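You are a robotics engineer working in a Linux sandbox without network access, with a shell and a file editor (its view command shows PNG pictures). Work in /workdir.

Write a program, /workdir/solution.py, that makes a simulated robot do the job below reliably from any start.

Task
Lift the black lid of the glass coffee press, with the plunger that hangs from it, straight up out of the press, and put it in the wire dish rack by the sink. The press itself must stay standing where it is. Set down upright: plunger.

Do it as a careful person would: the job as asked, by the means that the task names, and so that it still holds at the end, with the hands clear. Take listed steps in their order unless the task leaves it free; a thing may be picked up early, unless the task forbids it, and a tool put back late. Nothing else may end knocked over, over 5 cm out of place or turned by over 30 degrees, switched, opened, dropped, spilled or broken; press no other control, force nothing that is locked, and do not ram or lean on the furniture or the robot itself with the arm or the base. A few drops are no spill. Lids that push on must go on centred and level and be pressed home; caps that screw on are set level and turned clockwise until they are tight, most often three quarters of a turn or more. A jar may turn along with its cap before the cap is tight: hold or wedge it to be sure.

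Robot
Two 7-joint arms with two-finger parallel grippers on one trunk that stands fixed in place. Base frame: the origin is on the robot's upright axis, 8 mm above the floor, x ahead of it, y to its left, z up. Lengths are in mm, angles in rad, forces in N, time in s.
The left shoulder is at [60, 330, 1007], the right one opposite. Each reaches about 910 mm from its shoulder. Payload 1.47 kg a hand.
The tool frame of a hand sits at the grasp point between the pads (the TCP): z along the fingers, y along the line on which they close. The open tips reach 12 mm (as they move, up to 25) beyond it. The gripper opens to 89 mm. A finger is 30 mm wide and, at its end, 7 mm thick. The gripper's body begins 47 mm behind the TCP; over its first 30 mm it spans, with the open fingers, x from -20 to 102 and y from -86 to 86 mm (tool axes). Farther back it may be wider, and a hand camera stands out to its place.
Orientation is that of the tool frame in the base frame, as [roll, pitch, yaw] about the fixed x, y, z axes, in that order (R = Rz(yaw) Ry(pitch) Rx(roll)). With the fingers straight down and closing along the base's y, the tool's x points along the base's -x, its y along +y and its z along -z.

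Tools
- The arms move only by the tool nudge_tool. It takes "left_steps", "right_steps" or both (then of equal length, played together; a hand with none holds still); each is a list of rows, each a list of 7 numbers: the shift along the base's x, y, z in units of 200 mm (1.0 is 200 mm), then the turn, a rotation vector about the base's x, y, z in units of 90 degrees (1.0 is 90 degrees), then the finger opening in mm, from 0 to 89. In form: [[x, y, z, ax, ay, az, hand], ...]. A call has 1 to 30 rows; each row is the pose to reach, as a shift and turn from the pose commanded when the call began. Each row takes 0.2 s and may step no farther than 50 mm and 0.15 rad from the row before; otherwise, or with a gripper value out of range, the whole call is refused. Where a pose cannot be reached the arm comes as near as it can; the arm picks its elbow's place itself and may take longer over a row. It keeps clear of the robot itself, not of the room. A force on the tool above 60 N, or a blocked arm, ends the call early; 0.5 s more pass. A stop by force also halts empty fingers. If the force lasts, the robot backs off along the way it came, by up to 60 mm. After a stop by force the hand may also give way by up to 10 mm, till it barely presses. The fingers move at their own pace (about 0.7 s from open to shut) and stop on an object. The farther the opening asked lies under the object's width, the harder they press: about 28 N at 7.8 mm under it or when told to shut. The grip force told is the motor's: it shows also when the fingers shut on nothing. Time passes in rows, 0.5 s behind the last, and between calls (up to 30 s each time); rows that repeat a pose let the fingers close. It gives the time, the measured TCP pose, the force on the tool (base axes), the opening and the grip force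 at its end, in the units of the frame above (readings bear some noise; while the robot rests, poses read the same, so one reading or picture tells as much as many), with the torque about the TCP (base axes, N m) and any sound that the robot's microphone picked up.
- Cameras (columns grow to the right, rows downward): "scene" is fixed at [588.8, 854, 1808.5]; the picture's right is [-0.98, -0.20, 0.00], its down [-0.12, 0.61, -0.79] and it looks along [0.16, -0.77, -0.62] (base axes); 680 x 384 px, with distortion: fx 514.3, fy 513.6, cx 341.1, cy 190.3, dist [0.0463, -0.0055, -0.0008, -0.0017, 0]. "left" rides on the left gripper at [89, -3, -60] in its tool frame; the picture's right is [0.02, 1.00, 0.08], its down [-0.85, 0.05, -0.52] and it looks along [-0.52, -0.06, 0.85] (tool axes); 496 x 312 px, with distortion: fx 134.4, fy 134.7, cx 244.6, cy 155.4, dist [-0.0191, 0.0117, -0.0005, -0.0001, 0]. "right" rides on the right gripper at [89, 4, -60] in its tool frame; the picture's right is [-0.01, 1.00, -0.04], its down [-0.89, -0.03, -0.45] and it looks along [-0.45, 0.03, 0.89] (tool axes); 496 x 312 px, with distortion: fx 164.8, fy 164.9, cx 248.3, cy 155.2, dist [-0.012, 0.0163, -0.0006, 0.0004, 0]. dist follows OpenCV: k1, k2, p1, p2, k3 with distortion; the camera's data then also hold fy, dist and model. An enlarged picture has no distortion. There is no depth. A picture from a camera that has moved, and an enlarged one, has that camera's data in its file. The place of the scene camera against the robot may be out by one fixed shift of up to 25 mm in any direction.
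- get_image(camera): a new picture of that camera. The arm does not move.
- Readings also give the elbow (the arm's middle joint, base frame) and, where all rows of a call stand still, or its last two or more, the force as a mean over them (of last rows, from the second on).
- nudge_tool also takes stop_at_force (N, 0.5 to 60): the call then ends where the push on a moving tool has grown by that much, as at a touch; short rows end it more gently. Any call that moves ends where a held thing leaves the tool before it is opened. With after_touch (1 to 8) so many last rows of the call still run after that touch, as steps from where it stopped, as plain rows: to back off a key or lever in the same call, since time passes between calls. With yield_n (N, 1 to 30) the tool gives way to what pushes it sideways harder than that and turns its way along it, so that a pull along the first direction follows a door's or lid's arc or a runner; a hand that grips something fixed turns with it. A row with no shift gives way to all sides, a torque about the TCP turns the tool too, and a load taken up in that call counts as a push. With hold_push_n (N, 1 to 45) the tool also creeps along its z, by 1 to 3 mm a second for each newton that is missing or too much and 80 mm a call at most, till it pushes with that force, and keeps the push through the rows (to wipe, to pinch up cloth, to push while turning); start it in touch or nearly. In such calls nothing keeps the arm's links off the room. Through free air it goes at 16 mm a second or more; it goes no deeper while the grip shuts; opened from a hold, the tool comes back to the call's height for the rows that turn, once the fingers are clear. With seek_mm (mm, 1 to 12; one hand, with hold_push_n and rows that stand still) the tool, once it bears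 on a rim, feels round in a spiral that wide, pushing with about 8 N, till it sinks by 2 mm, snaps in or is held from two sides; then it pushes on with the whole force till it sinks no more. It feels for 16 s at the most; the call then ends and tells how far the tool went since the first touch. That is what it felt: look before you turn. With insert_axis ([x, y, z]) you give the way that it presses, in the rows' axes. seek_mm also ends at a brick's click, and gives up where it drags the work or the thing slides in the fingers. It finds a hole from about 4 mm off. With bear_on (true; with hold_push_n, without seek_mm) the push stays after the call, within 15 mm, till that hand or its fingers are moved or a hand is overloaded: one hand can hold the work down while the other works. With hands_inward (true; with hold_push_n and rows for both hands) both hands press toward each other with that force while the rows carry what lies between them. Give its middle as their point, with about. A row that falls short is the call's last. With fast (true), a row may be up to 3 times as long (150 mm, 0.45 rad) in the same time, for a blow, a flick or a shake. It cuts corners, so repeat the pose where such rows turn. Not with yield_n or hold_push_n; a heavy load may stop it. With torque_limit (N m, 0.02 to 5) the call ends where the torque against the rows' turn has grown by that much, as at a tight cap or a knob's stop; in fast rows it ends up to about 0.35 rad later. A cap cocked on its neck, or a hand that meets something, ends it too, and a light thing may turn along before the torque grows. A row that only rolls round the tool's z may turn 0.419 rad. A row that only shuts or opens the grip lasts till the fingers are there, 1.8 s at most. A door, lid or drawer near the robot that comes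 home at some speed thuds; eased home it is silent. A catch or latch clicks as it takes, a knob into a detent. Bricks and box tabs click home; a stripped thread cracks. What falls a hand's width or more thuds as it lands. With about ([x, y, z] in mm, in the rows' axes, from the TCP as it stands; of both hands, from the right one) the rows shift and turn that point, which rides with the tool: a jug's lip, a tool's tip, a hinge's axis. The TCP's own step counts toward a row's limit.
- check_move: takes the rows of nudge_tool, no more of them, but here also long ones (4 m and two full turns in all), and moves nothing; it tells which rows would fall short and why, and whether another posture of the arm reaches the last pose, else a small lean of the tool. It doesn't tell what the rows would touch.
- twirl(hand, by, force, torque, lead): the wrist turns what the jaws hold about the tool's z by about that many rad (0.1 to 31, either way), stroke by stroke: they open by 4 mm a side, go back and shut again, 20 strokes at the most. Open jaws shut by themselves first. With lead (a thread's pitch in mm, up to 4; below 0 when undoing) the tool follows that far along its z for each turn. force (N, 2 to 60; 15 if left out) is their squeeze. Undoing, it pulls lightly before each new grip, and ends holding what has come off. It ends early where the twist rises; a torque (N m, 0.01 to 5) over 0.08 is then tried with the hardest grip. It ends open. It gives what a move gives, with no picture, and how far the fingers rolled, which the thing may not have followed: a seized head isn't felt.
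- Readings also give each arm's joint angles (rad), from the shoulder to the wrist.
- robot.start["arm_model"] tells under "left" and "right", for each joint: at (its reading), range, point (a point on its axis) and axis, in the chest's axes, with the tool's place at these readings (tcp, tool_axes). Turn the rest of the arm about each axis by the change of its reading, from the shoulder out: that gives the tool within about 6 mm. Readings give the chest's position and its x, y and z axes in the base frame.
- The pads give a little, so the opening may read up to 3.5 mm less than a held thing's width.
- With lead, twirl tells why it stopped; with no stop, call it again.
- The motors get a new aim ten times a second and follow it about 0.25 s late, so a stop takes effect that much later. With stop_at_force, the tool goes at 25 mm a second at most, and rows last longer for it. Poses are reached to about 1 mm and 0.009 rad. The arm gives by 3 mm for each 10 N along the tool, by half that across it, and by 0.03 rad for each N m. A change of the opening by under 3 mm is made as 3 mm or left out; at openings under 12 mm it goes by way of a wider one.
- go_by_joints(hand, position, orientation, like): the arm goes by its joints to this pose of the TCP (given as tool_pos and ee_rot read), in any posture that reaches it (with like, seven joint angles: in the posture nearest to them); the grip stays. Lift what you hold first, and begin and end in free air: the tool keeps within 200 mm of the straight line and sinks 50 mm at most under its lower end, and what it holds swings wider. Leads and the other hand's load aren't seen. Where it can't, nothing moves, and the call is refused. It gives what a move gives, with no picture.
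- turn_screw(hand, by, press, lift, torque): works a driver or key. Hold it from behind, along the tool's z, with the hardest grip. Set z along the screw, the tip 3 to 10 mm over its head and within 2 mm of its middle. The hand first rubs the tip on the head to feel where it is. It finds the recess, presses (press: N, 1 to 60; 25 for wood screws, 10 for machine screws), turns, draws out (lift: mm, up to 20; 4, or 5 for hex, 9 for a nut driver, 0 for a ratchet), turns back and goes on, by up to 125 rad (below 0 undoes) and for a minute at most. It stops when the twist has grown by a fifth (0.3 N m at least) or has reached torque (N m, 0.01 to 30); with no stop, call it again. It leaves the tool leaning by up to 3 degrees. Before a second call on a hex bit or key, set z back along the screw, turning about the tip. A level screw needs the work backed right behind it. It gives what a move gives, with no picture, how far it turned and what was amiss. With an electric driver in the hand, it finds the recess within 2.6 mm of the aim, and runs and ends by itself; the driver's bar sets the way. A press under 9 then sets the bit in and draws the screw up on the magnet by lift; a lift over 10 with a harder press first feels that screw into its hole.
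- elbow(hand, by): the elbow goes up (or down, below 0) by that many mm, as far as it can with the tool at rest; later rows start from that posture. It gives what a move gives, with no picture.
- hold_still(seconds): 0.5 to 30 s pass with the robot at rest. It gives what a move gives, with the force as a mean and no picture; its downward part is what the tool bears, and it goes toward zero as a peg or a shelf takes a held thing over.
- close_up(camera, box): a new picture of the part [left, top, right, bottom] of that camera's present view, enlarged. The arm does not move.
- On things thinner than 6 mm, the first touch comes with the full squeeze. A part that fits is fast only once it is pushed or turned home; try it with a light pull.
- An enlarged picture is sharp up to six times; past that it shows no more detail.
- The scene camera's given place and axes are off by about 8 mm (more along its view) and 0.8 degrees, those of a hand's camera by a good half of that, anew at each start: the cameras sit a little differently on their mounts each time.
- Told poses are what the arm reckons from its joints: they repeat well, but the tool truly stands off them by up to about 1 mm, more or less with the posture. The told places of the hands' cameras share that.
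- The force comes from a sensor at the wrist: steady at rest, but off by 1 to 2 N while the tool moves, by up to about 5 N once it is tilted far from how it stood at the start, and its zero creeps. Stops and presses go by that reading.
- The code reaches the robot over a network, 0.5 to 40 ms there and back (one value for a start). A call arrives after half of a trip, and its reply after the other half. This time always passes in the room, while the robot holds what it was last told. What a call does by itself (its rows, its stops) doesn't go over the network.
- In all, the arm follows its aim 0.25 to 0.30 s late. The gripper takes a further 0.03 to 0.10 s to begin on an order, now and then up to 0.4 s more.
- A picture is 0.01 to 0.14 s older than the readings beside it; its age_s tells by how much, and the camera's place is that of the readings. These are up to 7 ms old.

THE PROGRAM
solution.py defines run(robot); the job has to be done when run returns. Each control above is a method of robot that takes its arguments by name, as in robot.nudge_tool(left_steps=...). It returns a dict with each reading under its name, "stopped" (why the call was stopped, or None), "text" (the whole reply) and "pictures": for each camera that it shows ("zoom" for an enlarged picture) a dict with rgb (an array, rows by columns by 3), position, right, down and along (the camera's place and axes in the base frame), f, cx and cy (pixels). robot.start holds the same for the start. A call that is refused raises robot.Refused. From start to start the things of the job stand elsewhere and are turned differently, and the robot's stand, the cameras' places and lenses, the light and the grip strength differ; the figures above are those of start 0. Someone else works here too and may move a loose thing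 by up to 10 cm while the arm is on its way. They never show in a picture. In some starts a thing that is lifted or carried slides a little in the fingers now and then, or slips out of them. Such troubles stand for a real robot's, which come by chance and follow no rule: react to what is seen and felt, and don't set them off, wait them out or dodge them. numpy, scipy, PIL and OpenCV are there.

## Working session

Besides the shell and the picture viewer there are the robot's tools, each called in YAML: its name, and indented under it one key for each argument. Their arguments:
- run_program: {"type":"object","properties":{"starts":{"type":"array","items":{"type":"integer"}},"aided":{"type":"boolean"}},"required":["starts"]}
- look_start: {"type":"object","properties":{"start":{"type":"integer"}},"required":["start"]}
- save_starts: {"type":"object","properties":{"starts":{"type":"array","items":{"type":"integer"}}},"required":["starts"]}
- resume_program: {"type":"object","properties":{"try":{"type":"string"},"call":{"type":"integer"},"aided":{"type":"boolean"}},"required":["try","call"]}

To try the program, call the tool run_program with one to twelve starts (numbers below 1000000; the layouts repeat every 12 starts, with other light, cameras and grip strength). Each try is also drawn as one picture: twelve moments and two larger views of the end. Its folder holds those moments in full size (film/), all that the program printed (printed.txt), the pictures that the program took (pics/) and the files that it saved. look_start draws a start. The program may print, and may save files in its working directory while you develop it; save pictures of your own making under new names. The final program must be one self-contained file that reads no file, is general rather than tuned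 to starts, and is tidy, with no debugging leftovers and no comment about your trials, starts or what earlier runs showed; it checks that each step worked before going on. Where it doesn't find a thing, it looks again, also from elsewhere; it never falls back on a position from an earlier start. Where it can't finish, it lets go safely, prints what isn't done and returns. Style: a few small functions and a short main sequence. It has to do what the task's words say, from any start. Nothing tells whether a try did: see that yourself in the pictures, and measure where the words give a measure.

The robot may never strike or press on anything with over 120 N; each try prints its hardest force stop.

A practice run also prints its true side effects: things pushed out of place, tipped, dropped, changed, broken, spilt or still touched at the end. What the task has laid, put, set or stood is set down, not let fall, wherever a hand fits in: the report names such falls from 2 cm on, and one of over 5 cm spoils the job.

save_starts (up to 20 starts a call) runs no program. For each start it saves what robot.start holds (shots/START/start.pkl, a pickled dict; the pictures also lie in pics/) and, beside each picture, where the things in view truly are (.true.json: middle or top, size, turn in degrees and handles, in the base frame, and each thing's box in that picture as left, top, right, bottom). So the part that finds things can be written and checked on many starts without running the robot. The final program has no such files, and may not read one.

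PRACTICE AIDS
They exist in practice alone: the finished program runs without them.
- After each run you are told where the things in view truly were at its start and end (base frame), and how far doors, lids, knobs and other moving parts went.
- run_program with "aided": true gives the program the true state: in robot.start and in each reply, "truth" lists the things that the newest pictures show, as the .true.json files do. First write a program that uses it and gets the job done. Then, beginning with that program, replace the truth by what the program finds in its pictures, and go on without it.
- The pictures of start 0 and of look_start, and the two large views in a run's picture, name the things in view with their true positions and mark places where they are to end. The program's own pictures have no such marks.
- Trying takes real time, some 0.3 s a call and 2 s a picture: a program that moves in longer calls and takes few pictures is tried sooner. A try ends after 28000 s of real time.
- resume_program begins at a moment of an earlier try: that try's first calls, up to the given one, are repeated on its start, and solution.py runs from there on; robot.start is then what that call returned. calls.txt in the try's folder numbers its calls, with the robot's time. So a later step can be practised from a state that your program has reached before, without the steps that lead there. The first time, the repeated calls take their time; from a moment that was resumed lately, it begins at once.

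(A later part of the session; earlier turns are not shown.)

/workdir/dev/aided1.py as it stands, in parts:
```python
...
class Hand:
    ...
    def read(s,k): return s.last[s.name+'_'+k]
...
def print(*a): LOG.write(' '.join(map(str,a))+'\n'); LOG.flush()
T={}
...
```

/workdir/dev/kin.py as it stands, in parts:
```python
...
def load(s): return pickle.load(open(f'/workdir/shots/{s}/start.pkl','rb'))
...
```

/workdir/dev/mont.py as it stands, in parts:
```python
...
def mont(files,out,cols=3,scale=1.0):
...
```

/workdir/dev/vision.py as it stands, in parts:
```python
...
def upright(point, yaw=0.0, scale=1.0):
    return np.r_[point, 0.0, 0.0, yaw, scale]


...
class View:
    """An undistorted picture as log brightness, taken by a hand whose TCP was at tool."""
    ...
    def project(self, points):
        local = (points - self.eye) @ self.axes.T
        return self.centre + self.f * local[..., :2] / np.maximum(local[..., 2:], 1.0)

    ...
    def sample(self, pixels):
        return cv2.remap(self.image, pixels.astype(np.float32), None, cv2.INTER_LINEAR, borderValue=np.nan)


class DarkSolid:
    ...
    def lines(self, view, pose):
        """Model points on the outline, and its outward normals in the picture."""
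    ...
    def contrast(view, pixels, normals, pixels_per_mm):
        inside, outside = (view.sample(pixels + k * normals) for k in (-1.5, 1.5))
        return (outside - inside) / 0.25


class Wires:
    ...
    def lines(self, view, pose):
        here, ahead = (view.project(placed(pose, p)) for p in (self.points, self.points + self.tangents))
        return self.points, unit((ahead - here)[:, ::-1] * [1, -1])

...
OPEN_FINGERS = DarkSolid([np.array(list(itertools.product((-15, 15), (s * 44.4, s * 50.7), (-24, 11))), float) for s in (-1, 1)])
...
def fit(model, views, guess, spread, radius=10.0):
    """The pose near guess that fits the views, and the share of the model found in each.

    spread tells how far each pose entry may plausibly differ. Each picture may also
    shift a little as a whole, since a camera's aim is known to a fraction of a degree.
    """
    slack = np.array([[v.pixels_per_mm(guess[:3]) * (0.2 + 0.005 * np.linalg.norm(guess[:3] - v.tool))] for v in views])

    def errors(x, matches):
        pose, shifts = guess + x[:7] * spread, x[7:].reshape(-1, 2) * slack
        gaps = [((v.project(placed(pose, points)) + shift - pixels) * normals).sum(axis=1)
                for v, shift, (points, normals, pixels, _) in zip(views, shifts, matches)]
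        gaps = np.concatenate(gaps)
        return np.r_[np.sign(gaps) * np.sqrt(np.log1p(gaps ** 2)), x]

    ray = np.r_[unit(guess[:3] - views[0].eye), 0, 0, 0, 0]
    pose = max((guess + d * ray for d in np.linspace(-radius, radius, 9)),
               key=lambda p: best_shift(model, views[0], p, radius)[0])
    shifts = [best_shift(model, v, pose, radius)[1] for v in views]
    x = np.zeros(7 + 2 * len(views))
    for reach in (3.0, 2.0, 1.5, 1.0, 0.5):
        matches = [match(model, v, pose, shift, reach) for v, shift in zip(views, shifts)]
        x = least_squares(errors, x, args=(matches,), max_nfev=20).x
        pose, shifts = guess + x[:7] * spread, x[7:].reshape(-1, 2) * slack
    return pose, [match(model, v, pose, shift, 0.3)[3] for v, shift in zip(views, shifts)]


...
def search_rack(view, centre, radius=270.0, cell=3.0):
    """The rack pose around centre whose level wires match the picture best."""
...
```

```bash
cd /workdir; cat solution.py; echo ------; cat dev/t3.py; echo ------; cat dev/aided1.py; echo -----; cat dev/base.py
```

```text
import numpy as np, cv2, pickle
from scipy.spatial.transform import Rotation as Rot
from scipy.optimize import least_squares
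def aim(head,dip):
    z=np.array([np.cos(head)*np.cos(dip),np.sin(head)*np.cos(dip),-np.sin(dip)])
    y=np.array([np.sin(head),-np.cos(head),0]); return np.c_[np.cross(y,z),y,z]
class Hand:
    def __init__(s,robot,name):
        s.robot=robot;s.name=name;s.last=robot.start;s.gap=89.0
        s.p=np.array(s.read('tool_pos'),float); s.R=Rot.from_euler('xyz',s.read('ee_rot')).as_matrix()
        s.shoulder=np.array([60,330 if name=='left' else -330,1007.])
    def read(s,k): return s.last[s.name+'_'+k]
    def sync(s):
        s.p=np.array(s.read('tool_pos'),float); s.R=Rot.from_euler('xyz',s.read('ee_rot')).as_matrix()
    def head(s,p): return np.arctan2(p[1]-s.shoulder[1],p[0]-s.shoulder[0])
    def joints(s,p,R):
        h=s.head(p)*(-1 if s.name=='left' else 1)
        s.last=s.robot.go_by_joints(hand=s.name,position=list(map(float,p)),orientation=Rot.from_matrix(R).as_euler('xyz').tolist(),like=[h,0,0,2.0,0,-0.3,0])
        s.p=np.array(p,float);s.R=R;s.say('joints')
    def move(s,p=None,R=None,gap=None,step=40,turn=0.12,hold=0,**kw):
        p=s.p if p is None else np.array(p,float);R=s.R if R is None else R
        if gap is not None: s.gap=gap
        d=p-s.p;w=Rot.from_matrix(R@s.R.T).as_rotvec()
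        n=int(min(30-hold,max(1,np.ceil(np.linalg.norm(d)/step),np.ceil(np.linalg.norm(w)/turn))))
        rows=[[*map(float,d*k/n/200),*map(float,w*k/n/(np.pi/2)),float(s.gap)] for k in list(range(1,n+1))+[n]*hold]
        s.last=s.robot.nudge_tool(**{s.name+'_steps':rows},**kw)
        s.p=p;s.R=R
        s.say('move')
        if s.last['stopped']: s.sync()
    def say(s,w):
        print(s.name,w,'t',s.last['t'],'aim',s.p.round(1),'at',s.read('tool_pos'),'F',s.read('force'),'T',s.read('ft_torque'),'gap',s.read('finger_gap'),s.read('grip_force'),s.last['stopped'])
def project(pic,P):
    c=np.asarray(P,float)-pic['position'];z=c@pic['along']
    return np.stack([pic['cx']+pic['f']*(c@pic['right'])/z,pic['cy']+pic['f']*(c@pic['down'])/z],-1)
def zoom(robot,cam,pic,c,r):
    u,v=project(pic,c);h,w=pic['rgb'].shape[:2]
    r=pic['f']*r/((np.array(c)-pic['position'])@pic['along']);r=min(r,h/2);rw=r*w/h
    u=np.clip(u,rw,w-rw);v=np.clip(v,r,h-r)
    return robot.close_up(camera=cam,box=[float(u-rw),float(v-r),float(u+rw),float(v+r)])['pictures']['zoom']
LOG=open('log.txt','w')
def print(*a): LOG.write(' '.join(map(str,a))+'\n'); LOG.flush()
def posture(H,p,R):
    w=p-247*R[:,2]-76*R[:,0]-H.shoulder;a,b=297.7,351.1;d=min(np.linalg.norm(w),a+b-1)
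    h=np.arctan2(w[1],w[0])
    j2=np.arccos(w[2]/np.linalg.norm(w))-np.arccos((a*a+d*d-b*b)/(2*a*d))-0.177
    j4=np.arccos((d*d-a*a-b*b)/(2*a*b))+0.4
    return [float(x) for x in(h*(-1 if H.name=='left' else 1),j2,0,j4,0,np.arcsin(-R[2,2])+np.pi/2-j2-j4,0)]
def go(H,p,R):
    p=np.array(p,float);q=posture(H,p,R)
    H.last=H.robot.go_by_joints(hand=H.name,position=p.tolist(),orientation=Rot.from_matrix(R).as_euler('xyz').tolist(),like=q)
    H.p=p;H.R=R;H.say('go');print('   ',np.round(q,2),H.read('joint angles'))
def run(robot):
    T={t['name']:t for t in robot.start['truth']}
    top=np.r_[T['plunger']['centre'][:2],T['plunger']['foot_top_z'][1]];rc=np.array(T['dish rack']['centre'])
    L=Hand(robot,'left');R=Hand(robot,'right');D={'truth':T}
    for H in(L,R):
        p=robot.start['pictures'][H.name];H.mount={k:H.R.T@(p[k]-(H.p if k=='position' else 0)) for k in('position','right','down','along')}
    def look(H,name,c,r):
        H.sync();p=dict(robot.start['pictures'][H.name]);p.update({k:H.R@v+(H.p if k=='position' else 0) for k,v in H.mount.items()})
        D[H.name+'_'+name]=(zoom(robot,H.name,p,c,r),H.p,H.R)
    for H in(L,R): look(H,'f0',H.p-H.R[:,2]*5,45)
    go(R,[510,-330,1170],aim(0.35,0.15))
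    go(L,[510,330,1050],aim(-0.35,0.1))
    for H in(L,R):
        look(H,'f1',H.p-H.R[:,2]*5,45)
        look(H,'rackwide',[820,-180,900],210)
        look(H,'rack',rc,160)
        look(H,'lid',top-[0,0,30],55)
    look(L,'lidwide',[740,250,1060],130)
    k=top-[0,0,12];A=aim(L.head(k),0.17)
    go(L,k-A[:,2]*105,A);look(L,'near',top-[0,0,30],60);look(L,'f2',L.p-L.R[:,2]*5,45)
    L.move(k-A[:,2]*8,hold=1);print(L.read('joint angles'));look(L,'over',top-[0,0,30],60)
    D['end']={t['name']:t for t in robot.get_image(camera='scene')['truth']}
    pickle.dump(D,open('data.pkl','wb'))
------
from t1 import *
for s in S+(1,):
    d=f'runs/005_start{s}/pics/';r=truth(s)['dish rack'];c=np.r_[r['centre'][:2],r['foot_top_z'][0]]
    R1=aim(.16,.45);R2=aim(.7,.05);t1=np.array([540,-250,1200.]);t2=np.array([560,-330,1010.])
    oR,a=calib(und(d+'002_right.png'),t1,R1,und(d+'000_right.png'))
    def err(x): return np.r_[x[:3]-c,(np.degrees(x[5])-r['yaw']+180)%360-180]
    out=[]
    for f,R,tt in(('002_right',R1,t1),('010_right',R2,t2)):
        t=time.time();F=search_rack(View(und(d+f+'.png'),R@oR,tt),np.array([800,-180,c[2]+4]));t=time.time()-t
        other=[f[0] for f in F if np.abs(err(f[1])[[0,1,3]]).max()>14][0]
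        out+=[round(F[0][0]),round(other),err(F[0][1])]
        if f=='002_right': g=F[0][1]
    x,sh=fit(RACK,[View(und(d+'003_zoom.png'),R1@oR,t1),View(und(d+'012_zoom.png'),R2@oR,t2)],g,np.array([20,20,20,0,0,.1,.03]),12)
    print(s,*out,round(t,1),'|',err(x),round(x[6],3),np.array(sh)*100)
------
import numpy as np, cv2, pickle
from scipy.spatial.transform import Rotation as Rot
from scipy.optimize import least_squares
def aim(head,dip):
    z=np.array([np.cos(head)*np.cos(dip),np.sin(head)*np.cos(dip),-np.sin(dip)])
    y=np.array([np.sin(head),-np.cos(head),0]); return np.c_[np.cross(y,z),y,z]
class Hand:
    def __init__(s,robot,name):
        s.robot=robot;s.name=name;s.last=robot.start;s.gap=89.0
        s.p=np.array(s.read('tool_pos'),float); s.R=Rot.from_euler('xyz',s.read('ee_rot')).as_matrix()
        s.shoulder=np.array([60,330 if name=='left' else -330,1007.])
    def read(s,k): return s.last[s.name+'_'+k]
    def sync(s):
        s.p=np.array(s.read('tool_pos'),float); s.R=Rot.from_euler('xyz',s.read('ee_rot')).as_matrix()
    def head(s,p): return np.arctan2(p[1]-s.shoulder[1],p[0]-s.shoulder[0])
    def joints(s,p,R):
        h=s.head(p)*(-1 if s.name=='left' else 1)
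        s.last=s.robot.go_by_joints(hand=s.name,position=list(map(float,p)),orientation=Rot.from_matrix(R).as_euler('xyz').tolist(),like=[h,0,0,2.0,0,-0.3,0])
        s.p=np.array(p,float);s.R=R;s.say('joints')
    def move(s,p=None,R=None,gap=None,step=40,turn=0.12,hold=0,**kw):
        p=s.p if p is None else np.array(p,float);R=s.R if R is None else R
        if gap is not None: s.gap=gap
        d=p-s.p;w=Rot.from_matrix(R@s.R.T).as_rotvec()
        n=int(min(30-hold,max(1,np.ceil(np.linalg.norm(d)/step),np.ceil(np.linalg.norm(w)/turn))))
        rows=[[*map(float,d*k/n/200),*map(float,w*k/n/(np.pi/2)),float(s.gap)] for k in list(range(1,n+1))+[n]*hold]
        s.last=s.robot.nudge_tool(**{s.name+'_steps':rows},**kw)
        s.p=p;s.R=R
        s.say('move')
        if s.last['stopped']: s.sync()
    def say(s,w):
        print(s.name,w,'t',s.last['t'],'aim',s.p.round(1),'at',s.read('tool_pos'),'F',s.read('force'),'T',s.read('ft_torque'),'gap',s.read('finger_gap'),s.read('grip_force'),s.last['stopped'])
def project(pic,P):
    c=np.asarray(P,float)-pic['position'];z=c@pic['along']
    return np.stack([pic['cx']+pic['f']*(c@pic['right'])/z,pic['cy']+pic['f']*(c@pic['down'])/z],-1)
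def zoom(robot,cam,pic,c,r):
    u,v=project(pic,c);h,w=pic['rgb'].shape[:2]
    r=pic['f']*r/((np.array(c)-pic['position'])@pic['along']);r=min(r,h/2);rw=r*w/h
    u=np.clip(u,rw,w-rw);v=np.clip(v,r,h-r)
    return robot.close_up(camera=cam,box=[float(u-rw),float(v-r),float(u+rw),float(v+r)])['pictures']['zoom']
import json
LOG=open('log.txt','w')
def print(*a): LOG.write(' '.join(map(str,a))+'\n'); LOG.flush()
T={}
def tr(robot,cam='scene'):
    r=robot.get_image(camera=cam)
    for t in r['truth']:
        if t['name'] in('plunger','coffee press','dish rack'): T[t['name']]=t
    print('   TRUTH',cam,[(t['name'],t['centre'],t.get('tilt'),t.get('yaw')) for t in T.values()])
    return r['pictures'][cam]
def knob(): return np.array(T['plunger']['handles'][0])-[0,0,4]
def spot(H):
    rc=np.array(T['dish rack']['centre']);Ry=Rot.from_euler('z',T['dish rack']['yaw'],degrees=True).as_matrix()
    S=[rc+Ry@[u,v,-31] for u,v in[(u,v) for u in range(-115,116,5) for v in(-56,-85)]+[(120,v) for v in range(-85,86,5)]]
    return min(S,key=lambda s:np.linalg.norm((s-H.shoulder)[:2]))
def run(robot):
    T.update({t['name']:t for t in robot.start['truth'] if t['name'] in('plunger','coffee press','dish rack')})
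    L=Hand(robot,'left');R=Hand(robot,'right')
    R.joints([540,-250,1200],aim(0.16,0.45))
    pic=tr(robot,'right'); rc=np.array(T['dish rack']['centre']); zoom(robot,'right',pic,rc,200)
    L.joints([540,330,1150],aim(0,0.15))
    L.move([540,330,1010],aim(-0.15,0.05),hold=1)
    pic=tr(robot,'left'); zoom(robot,'left',pic,knob()-[0,0,20],55)
    R.move([560,-330,1010],aim(0.7,0.05),hold=1)
    pic=tr(robot,'right'); zoom(robot,'right',pic,knob()-[0,0,20],55);zoom(robot,'right',pic,rc,170)
    H=L if np.linalg.norm((spot(L)-L.shoulder)[:2])<905 else R
    O=R if H is L else L
    if H is L: R.move([520,-450,1080],aim(0.6,0.1))
    else: L.move([500,420,1080],aim(-0.6,0.1))
    for i in range(3):
        k=knob();A=aim(H.head(k),0.2)
        H.move(k-A[:,2]*130-[0,0,85],A,hold=1)
        pic=tr(robot,H.name); zoom(robot,H.name,pic,knob()-[0,0,20],55)
        if np.linalg.norm(k-knob())>3: print('MOVED 1');continue
        H.move(k-A[:,2]*100,hold=1)
        pic=tr(robot,H.name)
        if np.linalg.norm(k-knob())>3: print('MOVED 2');continue
        H.move(k-A[:,2]*6,step=20,hold=1)
        pic=tr(robot,H.name); zoom(robot,H.name,pic,k-[0,0,20],65)
        if np.linalg.norm(k-knob())>3: print('MOVED 3');H.move(k-A[:,2]*130);continue
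        break
    hang=H.p[2]-T['plunger']['foot_top_z'][0]
    H.move(gap=45); H.move(gap=15); H.move(hold=2)
    H.move(H.p+[0,0,15],step=8,hold=3);H.move(H.p+[0,0,155],step=15,hold=3)
    tr(robot,O.name);tr(robot,H.name)
    for i in range(2):
        s=spot(H);A=aim(H.head(s),0.2);p=s+[0,0,hang]-6*np.r_[A[:2,2],0]
        if i==0:
            m=(H.p+p)/2;m[2]=H.p[2];H.move(m,aim(H.head(m),0.2),step=25,hold=3)
        H.move(p+[0,0,110],A,step=25,hold=3)
        tr(robot,H.name);pic=tr(robot,O.name)
        if np.linalg.norm(s-spot(H))<3: break
        print('RACK MOVED')
    zoom(robot,O.name,pic,p+[0,0,20],130)
    H.move(p-[0,0,10],step=6,stop_at_force=3);H.move(hold=2)
    H.move(gap=70);H.move(H.p-H.R[:,2]*110+[0,0,10]); pic=tr(robot,H.name);pic=tr(robot,O.name);zoom(robot,O.name,pic,p+[0,0,-90],130)
-----
import numpy as np, cv2, pickle
from scipy.spatial.transform import Rotation as Rot
from scipy.optimize import least_squares
def aim(head,dip):
    z=np.array([np.cos(head)*np.cos(dip),np.sin(head)*np.cos(dip),-np.sin(dip)])
    y=np.array([np.sin(head),-np.cos(head),0]); return np.c_[np.cross(y,z),y,z]
class Hand:
    def __init__(s,robot,name):
        s.robot=robot;s.name=name;s.last=robot.start;s.gap=89.0
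        s.p=np.array(s.read('tool_pos'),float); s.R=Rot.from_euler('xyz',s.read('ee_rot')).as_matrix()
        s.shoulder=np.array([60,330 if name=='left' else -330,1007.])
    def read(s,k): return s.last[s.name+'_'+k]
    def sync(s):
        s.p=np.array(s.read('tool_pos'),float); s.R=Rot.from_euler('xyz',s.read('ee_rot')).as_matrix()
    def head(s,p): return np.arctan2(p[1]-s.shoulder[1],p[0]-s.shoulder[0])
    def joints(s,p,R):
        h=s.head(p)*(-1 if s.name=='left' else 1)
        s.last=s.robot.go_by_joints(hand=s.name,position=list(map(float,p)),orientation=Rot.from_matrix(R).as_euler('xyz').tolist(),like=[h,0,0,2.0,0,-0.3,0])
        s.p=np.array(p,float);s.R=R;s.say('joints')
    def move(s,p=None,R=None,gap=None,step=40,turn=0.12,hold=0,**kw):
        p=s.p if p is None else np.array(p,float);R=s.R if R is None else R
        if gap is not None: s.gap=gap
        d=p-s.p;w=Rot.from_matrix(R@s.R.T).as_rotvec()
        n=int(min(30-hold,max(1,np.ceil(np.linalg.norm(d)/step),np.ceil(np.linalg.norm(w)/turn))))
        rows=[[*map(float,d*k/n/200),*map(float,w*k/n/(np.pi/2)),float(s.gap)] for k in list(range(1,n+1))+[n]*hold]
        s.last=s.robot.nudge_tool(**{s.name+'_steps':rows},**kw)
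        s.p=p;s.R=R
        s.say('move')
        if s.last['stopped']: s.sync()
    def say(s,w):
        print(s.name,w,'t',s.last['t'],'aim',s.p.round(1),'at',s.read('tool_pos'),'F',s.read('force'),'T',s.read('ft_torque'),'gap',s.read('finger_gap'),s.read('grip_force'),s.last['stopped'])
def project(pic,P):
    c=np.asarray(P,float)-pic['position'];z=c@pic['along']
    return np.stack([pic['cx']+pic['f']*(c@pic['right'])/z,pic['cy']+pic['f']*(c@pic['down'])/z],-1)
def zoom(robot,cam,pic,c,r):
    u,v=project(pic,c);h,w=pic['rgb'].shape[:2]
    r=pic['f']*r/((np.array(c)-pic['position'])@pic['along']);r=min(r,h/2);rw=r*w/h
    u=np.clip(u,rw,w-rw);v=np.clip(v,r,h-r)
    return robot.close_up(camera=cam,box=[float(u-rw),float(v-r),float(u+rw),float(v+r)])['pictures']['zoom']
```

```bash
cd /workdir; cat dev/t1.py; echo ----; cat dev/t2.py; echo ----; cat dev/kin.py; echo ---; cat dev/mont.py; nproc; python3 -c "
import pickle
D=pickle.load(open('runs/008_start24/data.pkl','rb'))
print(D.keys())
for k,v in D['truth'].items(): print(k,v)
print({k:(v.shape if k=='rgb' else v) for k,v in D['left_f0'][0].items()})
"
```

```text
import sys,time; sys.path.insert(0,'dev')
from vision import *; from pics import loadpic; from kin import truth,aim; from mont import mont
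np.set_printoptions(precision=1,suppress=True,linewidth=200)
def und(f):
    p=loadpic(f)
    if 'dist' in p:
        K=np.array([[p['f'],0,p['cx']],[0,p['fy'],p['cy']],[0,0,1]]);K2=K.copy();K2[1,1]=p['f']
        p['rgb']=cv2.undistort(p['rgb'],K,p['dist'],None,K2)
    return p
def calib(p,pos,R,p0=None):
    pos=np.array(pos,float);q=dict(p);q['rgb']=p['rgb'] if p0 is None else np.maximum(p['rgb'],p0['rgb']);q['position']=R.T@(p['position']-pos)
    for k in('right','down','along'): q[k]=R.T@p[k]
    x,sh=fit(OPEN_FINGERS,[View(q,0,np.zeros(3))],upright([0,0,0]),np.array([4,4,4,0,0,0,0]))
    return -x[:3],sh[0]
S=(0,2,3,4,5,6,8,9,10,11,19)
if __name__=='__main__':
  O=[];E=[]
  for s in S:
    d=f'runs/005_start{s}/pics/';T=truth(s);pl=T['plunger'];top=np.r_[pl['centre'][:2],pl['foot_top_z'][1]]
    oR,a=calib(und(d+'002_right.png'),[540,-250,1200],aim(.16,.45),und(d+'000_right.png'));RL=aim(-.15,.05)
    oL,b=calib(und(d+'007_left.png'),[540,330,1010],RL,und(d+'000_left.png'));O+=[oR,oL]
    tl=np.array([540,330,1010.])
    t=time.time();c=search_lid(View(und(d+'007_left.png'),RL@oL,tl),np.array(list(itertools.product(range(620,900,30),range(0,560,50),(1040,1090,1140))),float));t=time.time()-t
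    v1=View(und(d+'008_zoom.png'),RL@oL,tl)
    sp=np.array([20,20,20,0,0,0,.04])
    vr=View(und(d+'011_zoom.png'),aim(.7,.05)@oR,np.array([560,-330,1010.]));x1,s1=fit(LID,[v1,vr],c[0][1],sp,30)
    k=np.array(pl['handles'][0])-[0,0,4];A=aim(np.arctan2(k[1]-330,k[0]-60),.2)
    v2=View(und(d+'019_left.png'),A@oL,k-100*A[:,2]);v3=View(und(d+'022_zoom.png'),A@oL,k)
    x2,s2=fit(LID,[v1,v2],x1,sp);t1=time.time();x3,s3=fit(LID,[v1,v2,v3],x2,sp);t1=time.time()-t1
    print(s,oR,oL,round(a,2),round(b,2),'search',round(t,1),round(c[0][0],2),c[0][1][:3]-top,'|',x1[:3]-top,x2[:3]-top,x3[:3]-top,round(x3[6]/pl['size'][2]*190,3),np.array(s3)*100,round(t1,2));E.append(x3[:3]-top)
  print(np.mean(O,0),np.std(O,0),np.mean(E,0),np.std(E,0))
----
from t1 import *
ims=[]
for s,f,pos,R in [(s,'007_left',[540,330,1010],aim(-.15,.05)) for s in(2,6,19,9)]+[(s,'002_right',[540,-250,1200],aim(.16,.45)) for s in(0,3)]:
    p=und(f'runs/005_start{s}/pics/{f}.png');o,sh=calib(p,pos,R)
    q=dict(p);q['position']=R.T@(p['position']-pos)
    for k in('right','down','along'): q[k]=R.T@p[k]
    v=View(q,o,np.zeros(3));P,N=OPEN_FINGERS.lines(v,upright([0,0,0]))
    im=cv2.convertScaleAbs(cv2.resize(p['rgb'][:,:,::-1],None,fx=2,fy=2,interpolation=cv2.INTER_CUBIC),alpha=1.8)
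    for u in v.project(P): cv2.circle(im,tuple(((u+.5)*2-.5).round().astype(int).tolist()),1,(0,0,255),-1)
    ims.append(im[330:,150:850])
mont(ims,'dev/m1.png',2)
----
import numpy as np, pickle, json
from scipy.spatial.transform import Rotation as Rot
from scipy.optimize import least_squares
def load(s): return pickle.load(open(f'/workdir/shots/{s}/start.pkl','rb'))
def truth(s): return {t['name']:t for t in json.load(open(f'/workdir/shots/{s}/pics/000_scene.true.json'))['things']}
class Arm:
    def __init__(s,start,hand):
        m=start['arm_model'][hand]; s.q0=np.array(m['at']); s.rng=np.array(m['range'])
        c=np.array(start['chest position'])
        s.p=np.array(m['point'])+c; s.a=np.array(m['axis']); s.a/=np.linalg.norm(s.a,axis=1)[:,None]
        s.tcp=np.array(m['tcp'])+c; s.R=np.array(m['tool_axes']).T
    def fk(s,q,pts=False):
        R=np.eye(3);t=np.zeros(3);P=[]
        for i in range(7):
            P.append(R@s.p[i]+t)
            Ri=Rot.from_rotvec(s.a[i]*(q[i]-s.q0[i])).as_matrix()
            t=t+R@(s.p[i]-Ri@s.p[i]); R=R@Ri
        if pts: return np.array(P)
        return R@s.tcp+t,R@s.R
    def ik(s,p,R,q=None):
        q=s.q0 if q is None else q
        def f(x):
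            a,b=s.fk(x); return np.r_[a-p,300*Rot.from_matrix(b@R.T).as_rotvec(),0.3*(x-q)]
        r=least_squares(f,np.clip(q,s.rng[:,0]+1e-3,s.rng[:,1]-1e-3),bounds=s.rng.T)
        return r.x,np.linalg.norm(r.fun[:6])
def aim(head,dip):
    z=np.array([np.cos(head)*np.cos(dip),np.sin(head)*np.cos(dip),-np.sin(dip)])
    y=np.array([np.sin(head),-np.cos(head),0]); return np.c_[np.cross(y,z),y,z]
if __name__=='__main__':
    st=load(0); A=Arm(st,'left')
    print([np.linalg.norm(A.p[i]-A.p[j]).round(1) for i,j in((1,3),(3,4),(4,6))], A.R.T@(A.p[4]-A.tcp))
    for dip in (0,10,17,25,35,45,60,90):
      out=[]
      for z in (1070,1250):
        q=np.array([0,0.5,0,1.8,0,0.3,0]);best=0
        for r in range(600,930,4):
            q,e=A.ik(np.array([60+r,330,z]),aim(0,np.radians(dip)),q)
            if e<0.5: best=r;qb=q
        out.append((z,best,qb.round(2),A.fk(qb,True)[[3,4],2].round()))
      print(dip,out)
    for s in range(12):
        T=truth(s);k=np.array(T['plunger']['handles'][0]);r=T['dish rack'];y=np.radians(r['yaw'])
        Rz=np.array([[np.cos(y),-np.sin(y)],[np.sin(y),np.cos(y)]])
        sp=np.array([r['centre'][:2]+Rz@[u,-55] for u in np.linspace(-100,100,21)])
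        print(s,r['yaw'],'knob L/R',[np.linalg.norm(k[:2]-[60,sy]).round() for sy in(330,-330)],'flat L/R',[np.linalg.norm(sp-[60,sy],axis=1).min().round() for sy in(330,-330)],'centre',[np.linalg.norm(np.array(r['centre'][:2])-[60,sy]).round() for sy in(330,-330)])
---
import sys, cv2, numpy as np
def mont(files,out,cols=3,scale=1.0):
    ims=[cv2.imread(f) if isinstance(f,str) else f for f in files]
    ims=[cv2.resize(i,None,fx=scale,fy=scale,interpolation=cv2.INTER_CUBIC if scale>1 else cv2.INTER_AREA) for i in ims]
    h=max(i.shape[0] for i in ims);w=max(i.shape[1] for i in ims)
    rows=(len(ims)+cols-1)//cols
    M=np.zeros((rows*h,cols*w,3),np.uint8)
    for k,i in enumerate(ims):
        M[k//cols*h:k//cols*h+i.shape[0],k%cols*w:k%cols*w+i.shape[1]]=i
    cv2.imwrite(out,M)
if __name__=='__main__':
    mont(sys.argv[4:],sys.argv[1],int(sys.argv[2]),float(sys.argv[3]))
2
dict_keys(['truth', 'left_f0', 'right_f0', 'left_f1', 'left_rackwide', 'left_rack', 'left_lid', 'right_f1', 'right_rackwide', 'right_rack', 'right_lid', 'left_lidwide', 'left_near', 'left_f2', 'left_over', 'end'])
plunger {'name': 'plunger', 'centre': [749.0, 195.0, 977.0], 'size': [92.0, 92.0, 190.0], 'yaw': -99.0, 'tilt': 0, 'foot_top_z': [882.0, 1072.0], 'handles': [[749.0, 195.0, 1064.0]]}
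dish rack {'name': 'dish rack', 'centre': [869.0, -185.0, 905.0], 'size': [360.0, 300.0, 110.0], 'yaw': -13.0, 'tilt': 0, 'foot_top_z': [850.0, 960.0]}
coffee press {'name': 'coffee press', 'centre': [745.0, 170.0, 943.0], 'size': [145.0, 90.0, 162.0], 'yaw': -99.0, 'tilt': 0, 'foot_top_z': [862.0, 1024.0], 'handles': [[734.0, 105.0, 951.0]]}
{'position': array([ 197.9,  143.4, 1351.3]), 'right': array([ 0.0098,  0.9997, -0.0204]), 'down': array([0.8445, 0.0027, 0.5354]), 'along': array([ 0.5354, -0.0225, -0.8443]), 'f': 316.4, 'cx': 219.4, 'cy': 10.1, 'age_s': 0.051, 'rgb': (312, 496, 3)}
```

View /workdir/start0/pics/000_scene.png

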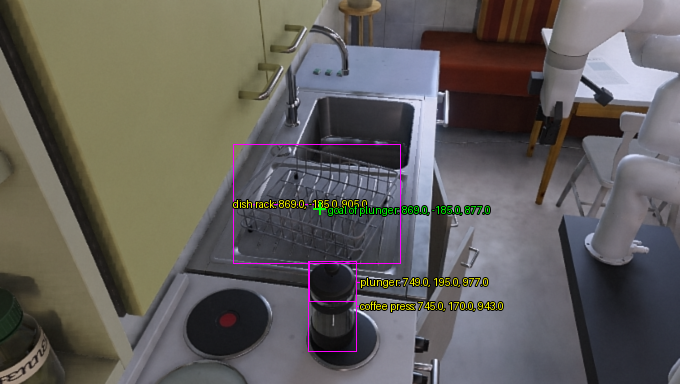

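```bash
cd /workdir; cat > dev/t4.py <<'EOF'
import sys,time,pickle; sys.path.insert(0,'dev')
from vision import *; from mont import mont
import vision
np.set_printoptions(precision=1,suppress=True,linewidth=200)
def load(s): return pickle.load(open(f'runs/008_start{s}/data.pkl','rb'))
def toolpic(e,rgb=None):
    p,pos,R=e;q=dict(p);q['position']=R.T@(p['position']-pos)
    for k in('right','down','along'): q[k]=R.T@p[k]
    if rgb is not None: q['rgb']=rgb
    return q
def calib(D,h,names=('f0','f1'),model=None):
    es=[D[h+'_'+n] for n in names if h+'_'+n in D]
    q=toolpic(es[0],np.max([e[0]['rgb'] for e in es],0))
    x,sh=fit(model or OPEN_FINGERS,[View(q,0,np.zeros(3))],upright([0,0,0]),np.array([4,4,4,0,0,0,0]))
    return -x[:3],sh[0],q
def view(D,n,o): p,pos,R=D[n];return View(p,R@o,pos)
def rackpose(D):
    r=D['truth']['dish rack'];return upright(np.r_[r['centre'][:2],r['foot_top_z'][0]],np.radians(r['yaw']))
def lidpose(D):
    p=D['truth']['plunger'];return upright(np.r_[p['centre'][:2],p['foot_top_z'][1]],0,p['size'][2]/190)
def rerr(x,t): return np.r_[x[:3]-t[:3],(np.degrees(x[5]-t[5])+180)%360-180]
if __name__=='__main__':
  ims=[]
  for s in range(24,36):
    D=load(s);t=rackpose(D)
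    oR,a,_=calib(D,'right');oL,b,_=calib(D,'left')
    t0=time.time();F=search_rack(view(D,'right_rackwide',oR),np.array([800,-180,857]));t0=time.time()-t0
    other=[f for f in F if np.abs(rerr(f[1],t)[[0,1,3]]).max()>16][0]
    good=[f for f in F if np.abs(rerr(f[1],t)[[0,1,3]]).max()<=16]
    print(s,oR,oL,round(a,2),round(b,2),'|',round(F[0][0]),rerr(F[0][1],t),'good',round(good[0][0]) if good else None,'other',round(other[0]),rerr(other[1],t),round(t0,1))
    ims.append(D['right_rackwide'][0]['rgb'][:,:,::-1])
  mont(ims,'dev/m1.png',3)
EOF
python3 dev/t4.py
```

```text
24 [-2.3  4.1  8.8] [-4.  -3.5  0.7] 0.7 0.67 | 209 [-11.4   2.    7.    1. ] good 209 other 157 [ -29.6    2.8    7.  -179. ] 2.7
25 [-9.2  0.1 -1.1] [-2.6  2.   2.2] 0.7 0.49 | 261 [-5.   3.9  5.   0. ] good 261 other 195 [ -29.2   -8.     5.  -180. ] 2.7
26 [-6.2  0.   3.7] [ 4.2  1.6 -5.9] 0.73 0.62 | 208 [-37.7  -8.2   4.    1. ] good 170 other 208 [-37.7  -8.2   4.    1. ] 2.8
27 [ 1.2 -4.9  5.7] [ 1.7  3.9 -1.5] 0.7 0.37 | 187 [-3.3 -5.7  1.  -1. ] good 187 other 167 [-39.3 -36.7   1.  -91. ] 2.8
28 [-3.5  1.2  3.1] [-1.3  0.2  0.8] 0.66 0.62 | 200 [ 6.5 -0.7 -8.   0. ] good 200 other 158 [-20.3  -0.7  -8.    2. ] 2.7
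29 [-4.3 -0.4  0.1] [-2.2 -0.3  1.5] 0.63 0.53 | 159 [-14.5  -3.3   3.    1. ] good 159 other 126 [ -16.4    2.4    3.  -179. ] 2.6
30 [2.9 3.3 6.2] [ 0.7 -1.  -3.5] 0.6 0.71 | 223 [-3.2 -1.1 -1.   0. ] good 223 other 169 [  -1.6    2.3   -1.  -178. ] 2.5
31 [ 2.3  5.1 -8.7] [-1.5  0.8 -0.4] 0.57 0.6 | 186 [ 6.1 -1.  -4.   1. ] good 186 other 168 [25.2  6.3 -4.  -3. ] 3.0
32 [-7.2  6.5  9. ] [-8.6 -2.7  5.4] 0.72 0.73 | 236 [-3.4 -1.8  1.   1. ] good 236 other 202 [  14.5    0.1    1.  -179. ] 3.5
33 [12.2 -6.1 -0.7] [-1.6 -0.6  0. ] 0.33 0.51 | 137 [83.3 51.8 -1.   2. ] good None other 137 [83.3 51.8 -1.   2. ] 3.5
34 [-4.7 -2.6 -4.2] [-0.8 -2.1 -1.2] 0.69 0.56 | 229 [-22.4  -9.8  -8.    0. ] good 114 other 229 [-22.4  -9.8  -8.    0. ] 3.5
35 [-0.2  4.4  3.5] [-5.2  3.9  1. ] 0.57 0.69 | 171 [-23.3  -6.6   1.  179. ] good 166 other 171 [-23.3  -6.6   1.  179. ] 3.3
```

View /workdir/dev/m1.png

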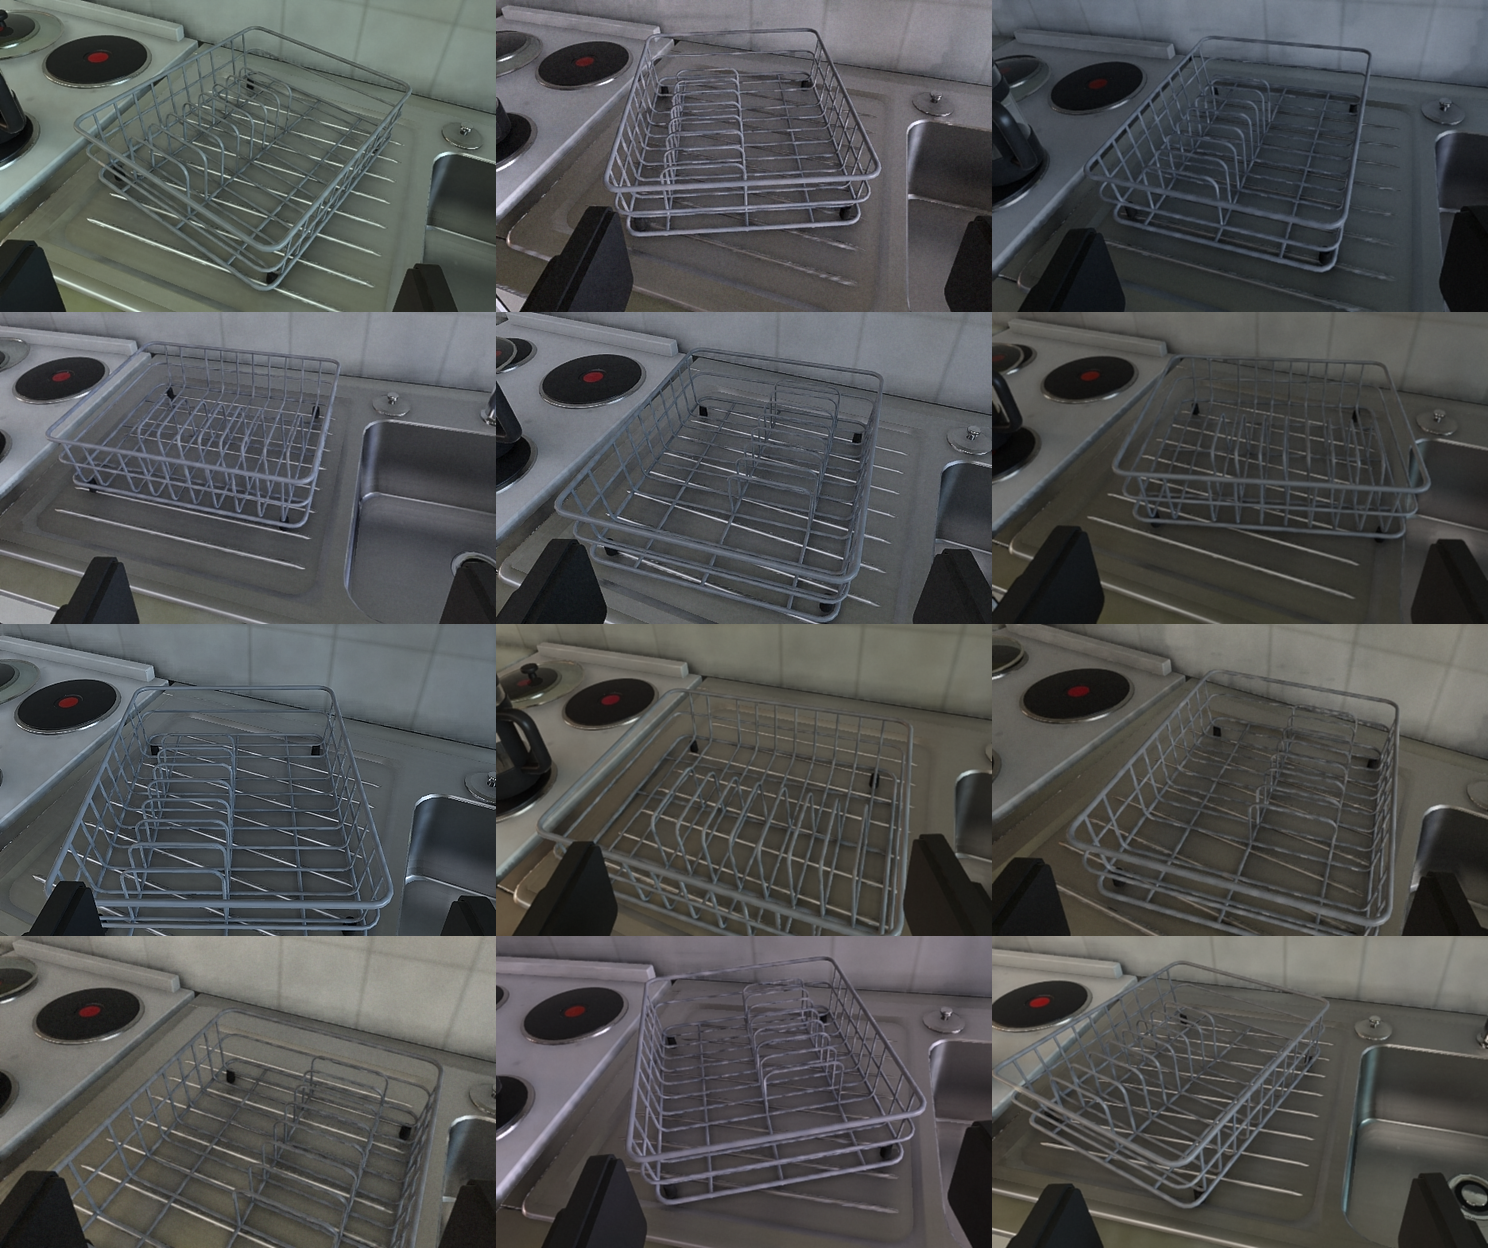

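```bash
cd /workdir; cat > dev/t5.py <<'EOF'
from t4 import *
ims=[]
for s,h in [(33,'right'),(27,'left'),(25,'left'),(24,'right'),(32,'right'),(35,'right')]:
    D=load(s);o,sh,q=calib(D,h)
    v=View(q,o,np.zeros(3));P,N=OPEN_FINGERS.lines(v,upright([0,0,0]))
    k=1.5
    im=cv2.convertScaleAbs(cv2.resize(q['rgb'][:,:,::-1],None,fx=k,fy=k,interpolation=cv2.INTER_CUBIC),alpha=1.8)
    for u in v.project(P): cv2.circle(im,tuple(((u+.5)*k-.5).round().astype(int).tolist()),1,(0,0,255),-1)
    ims.append(im)
mont(ims,'dev/m1.png',2)
EOF
python3 dev/t5.py
```

```text
(no output)
```

View /workdir/dev/m1.png

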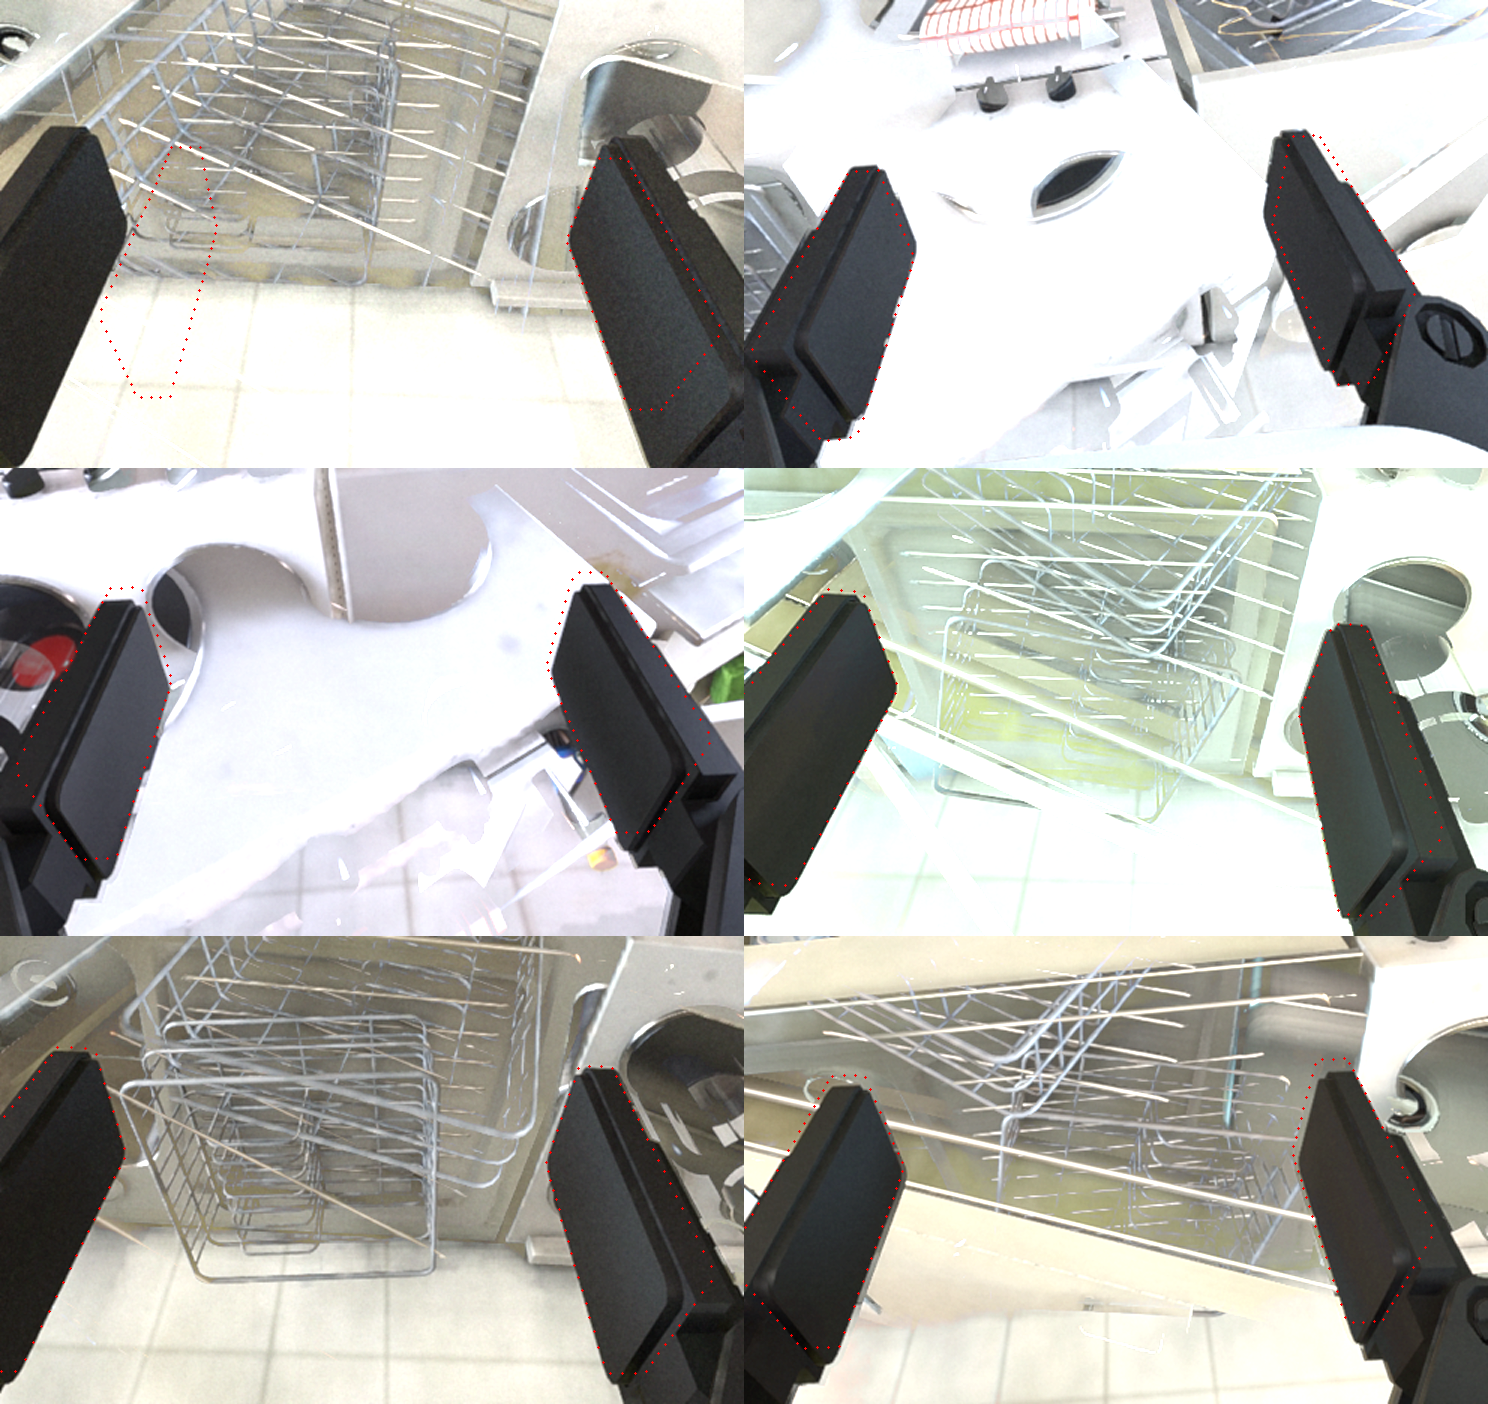

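```bash
cd /workdir; python3 - <<'EOF'
s=open('dev/vision.py').read()
s=s.replace('''        inside, outside = (view.sample(pixels + k * normals) for k in (-1.5, 1.5))
        return (outside - inside) / 0.25
''','''        return sum(view.sample(pixels + width * normals) - view.sample(pixels - width * normals)
                   for width in (1.2, 1.5 + 1.5 * pixels_per_mm)) / 0.5
''')
s=s.replace('''    def errors(x, matches):''','''    def errors(x, matches, soft):''')
s=s.replace('''np.sqrt(np.log1p(gaps ** 2)), x]''','''soft * np.sqrt(np.log1p((gaps / soft) ** 2)), x]''')
s=s.replace('''    for reach in (3.0, 2.0, 1.5, 1.0, 0.5):''','''    for reach, soft in ((3.0, 30), (3.0, 5), (2.0, 2), (1.0, 1), (0.5, 1)):''')
s=s.replace("args=(matches,)","args=(matches, soft)")
open('dev/vision.py','w').write(s)
EOF
python3 dev/t5.py
```

```text
(no output)
```

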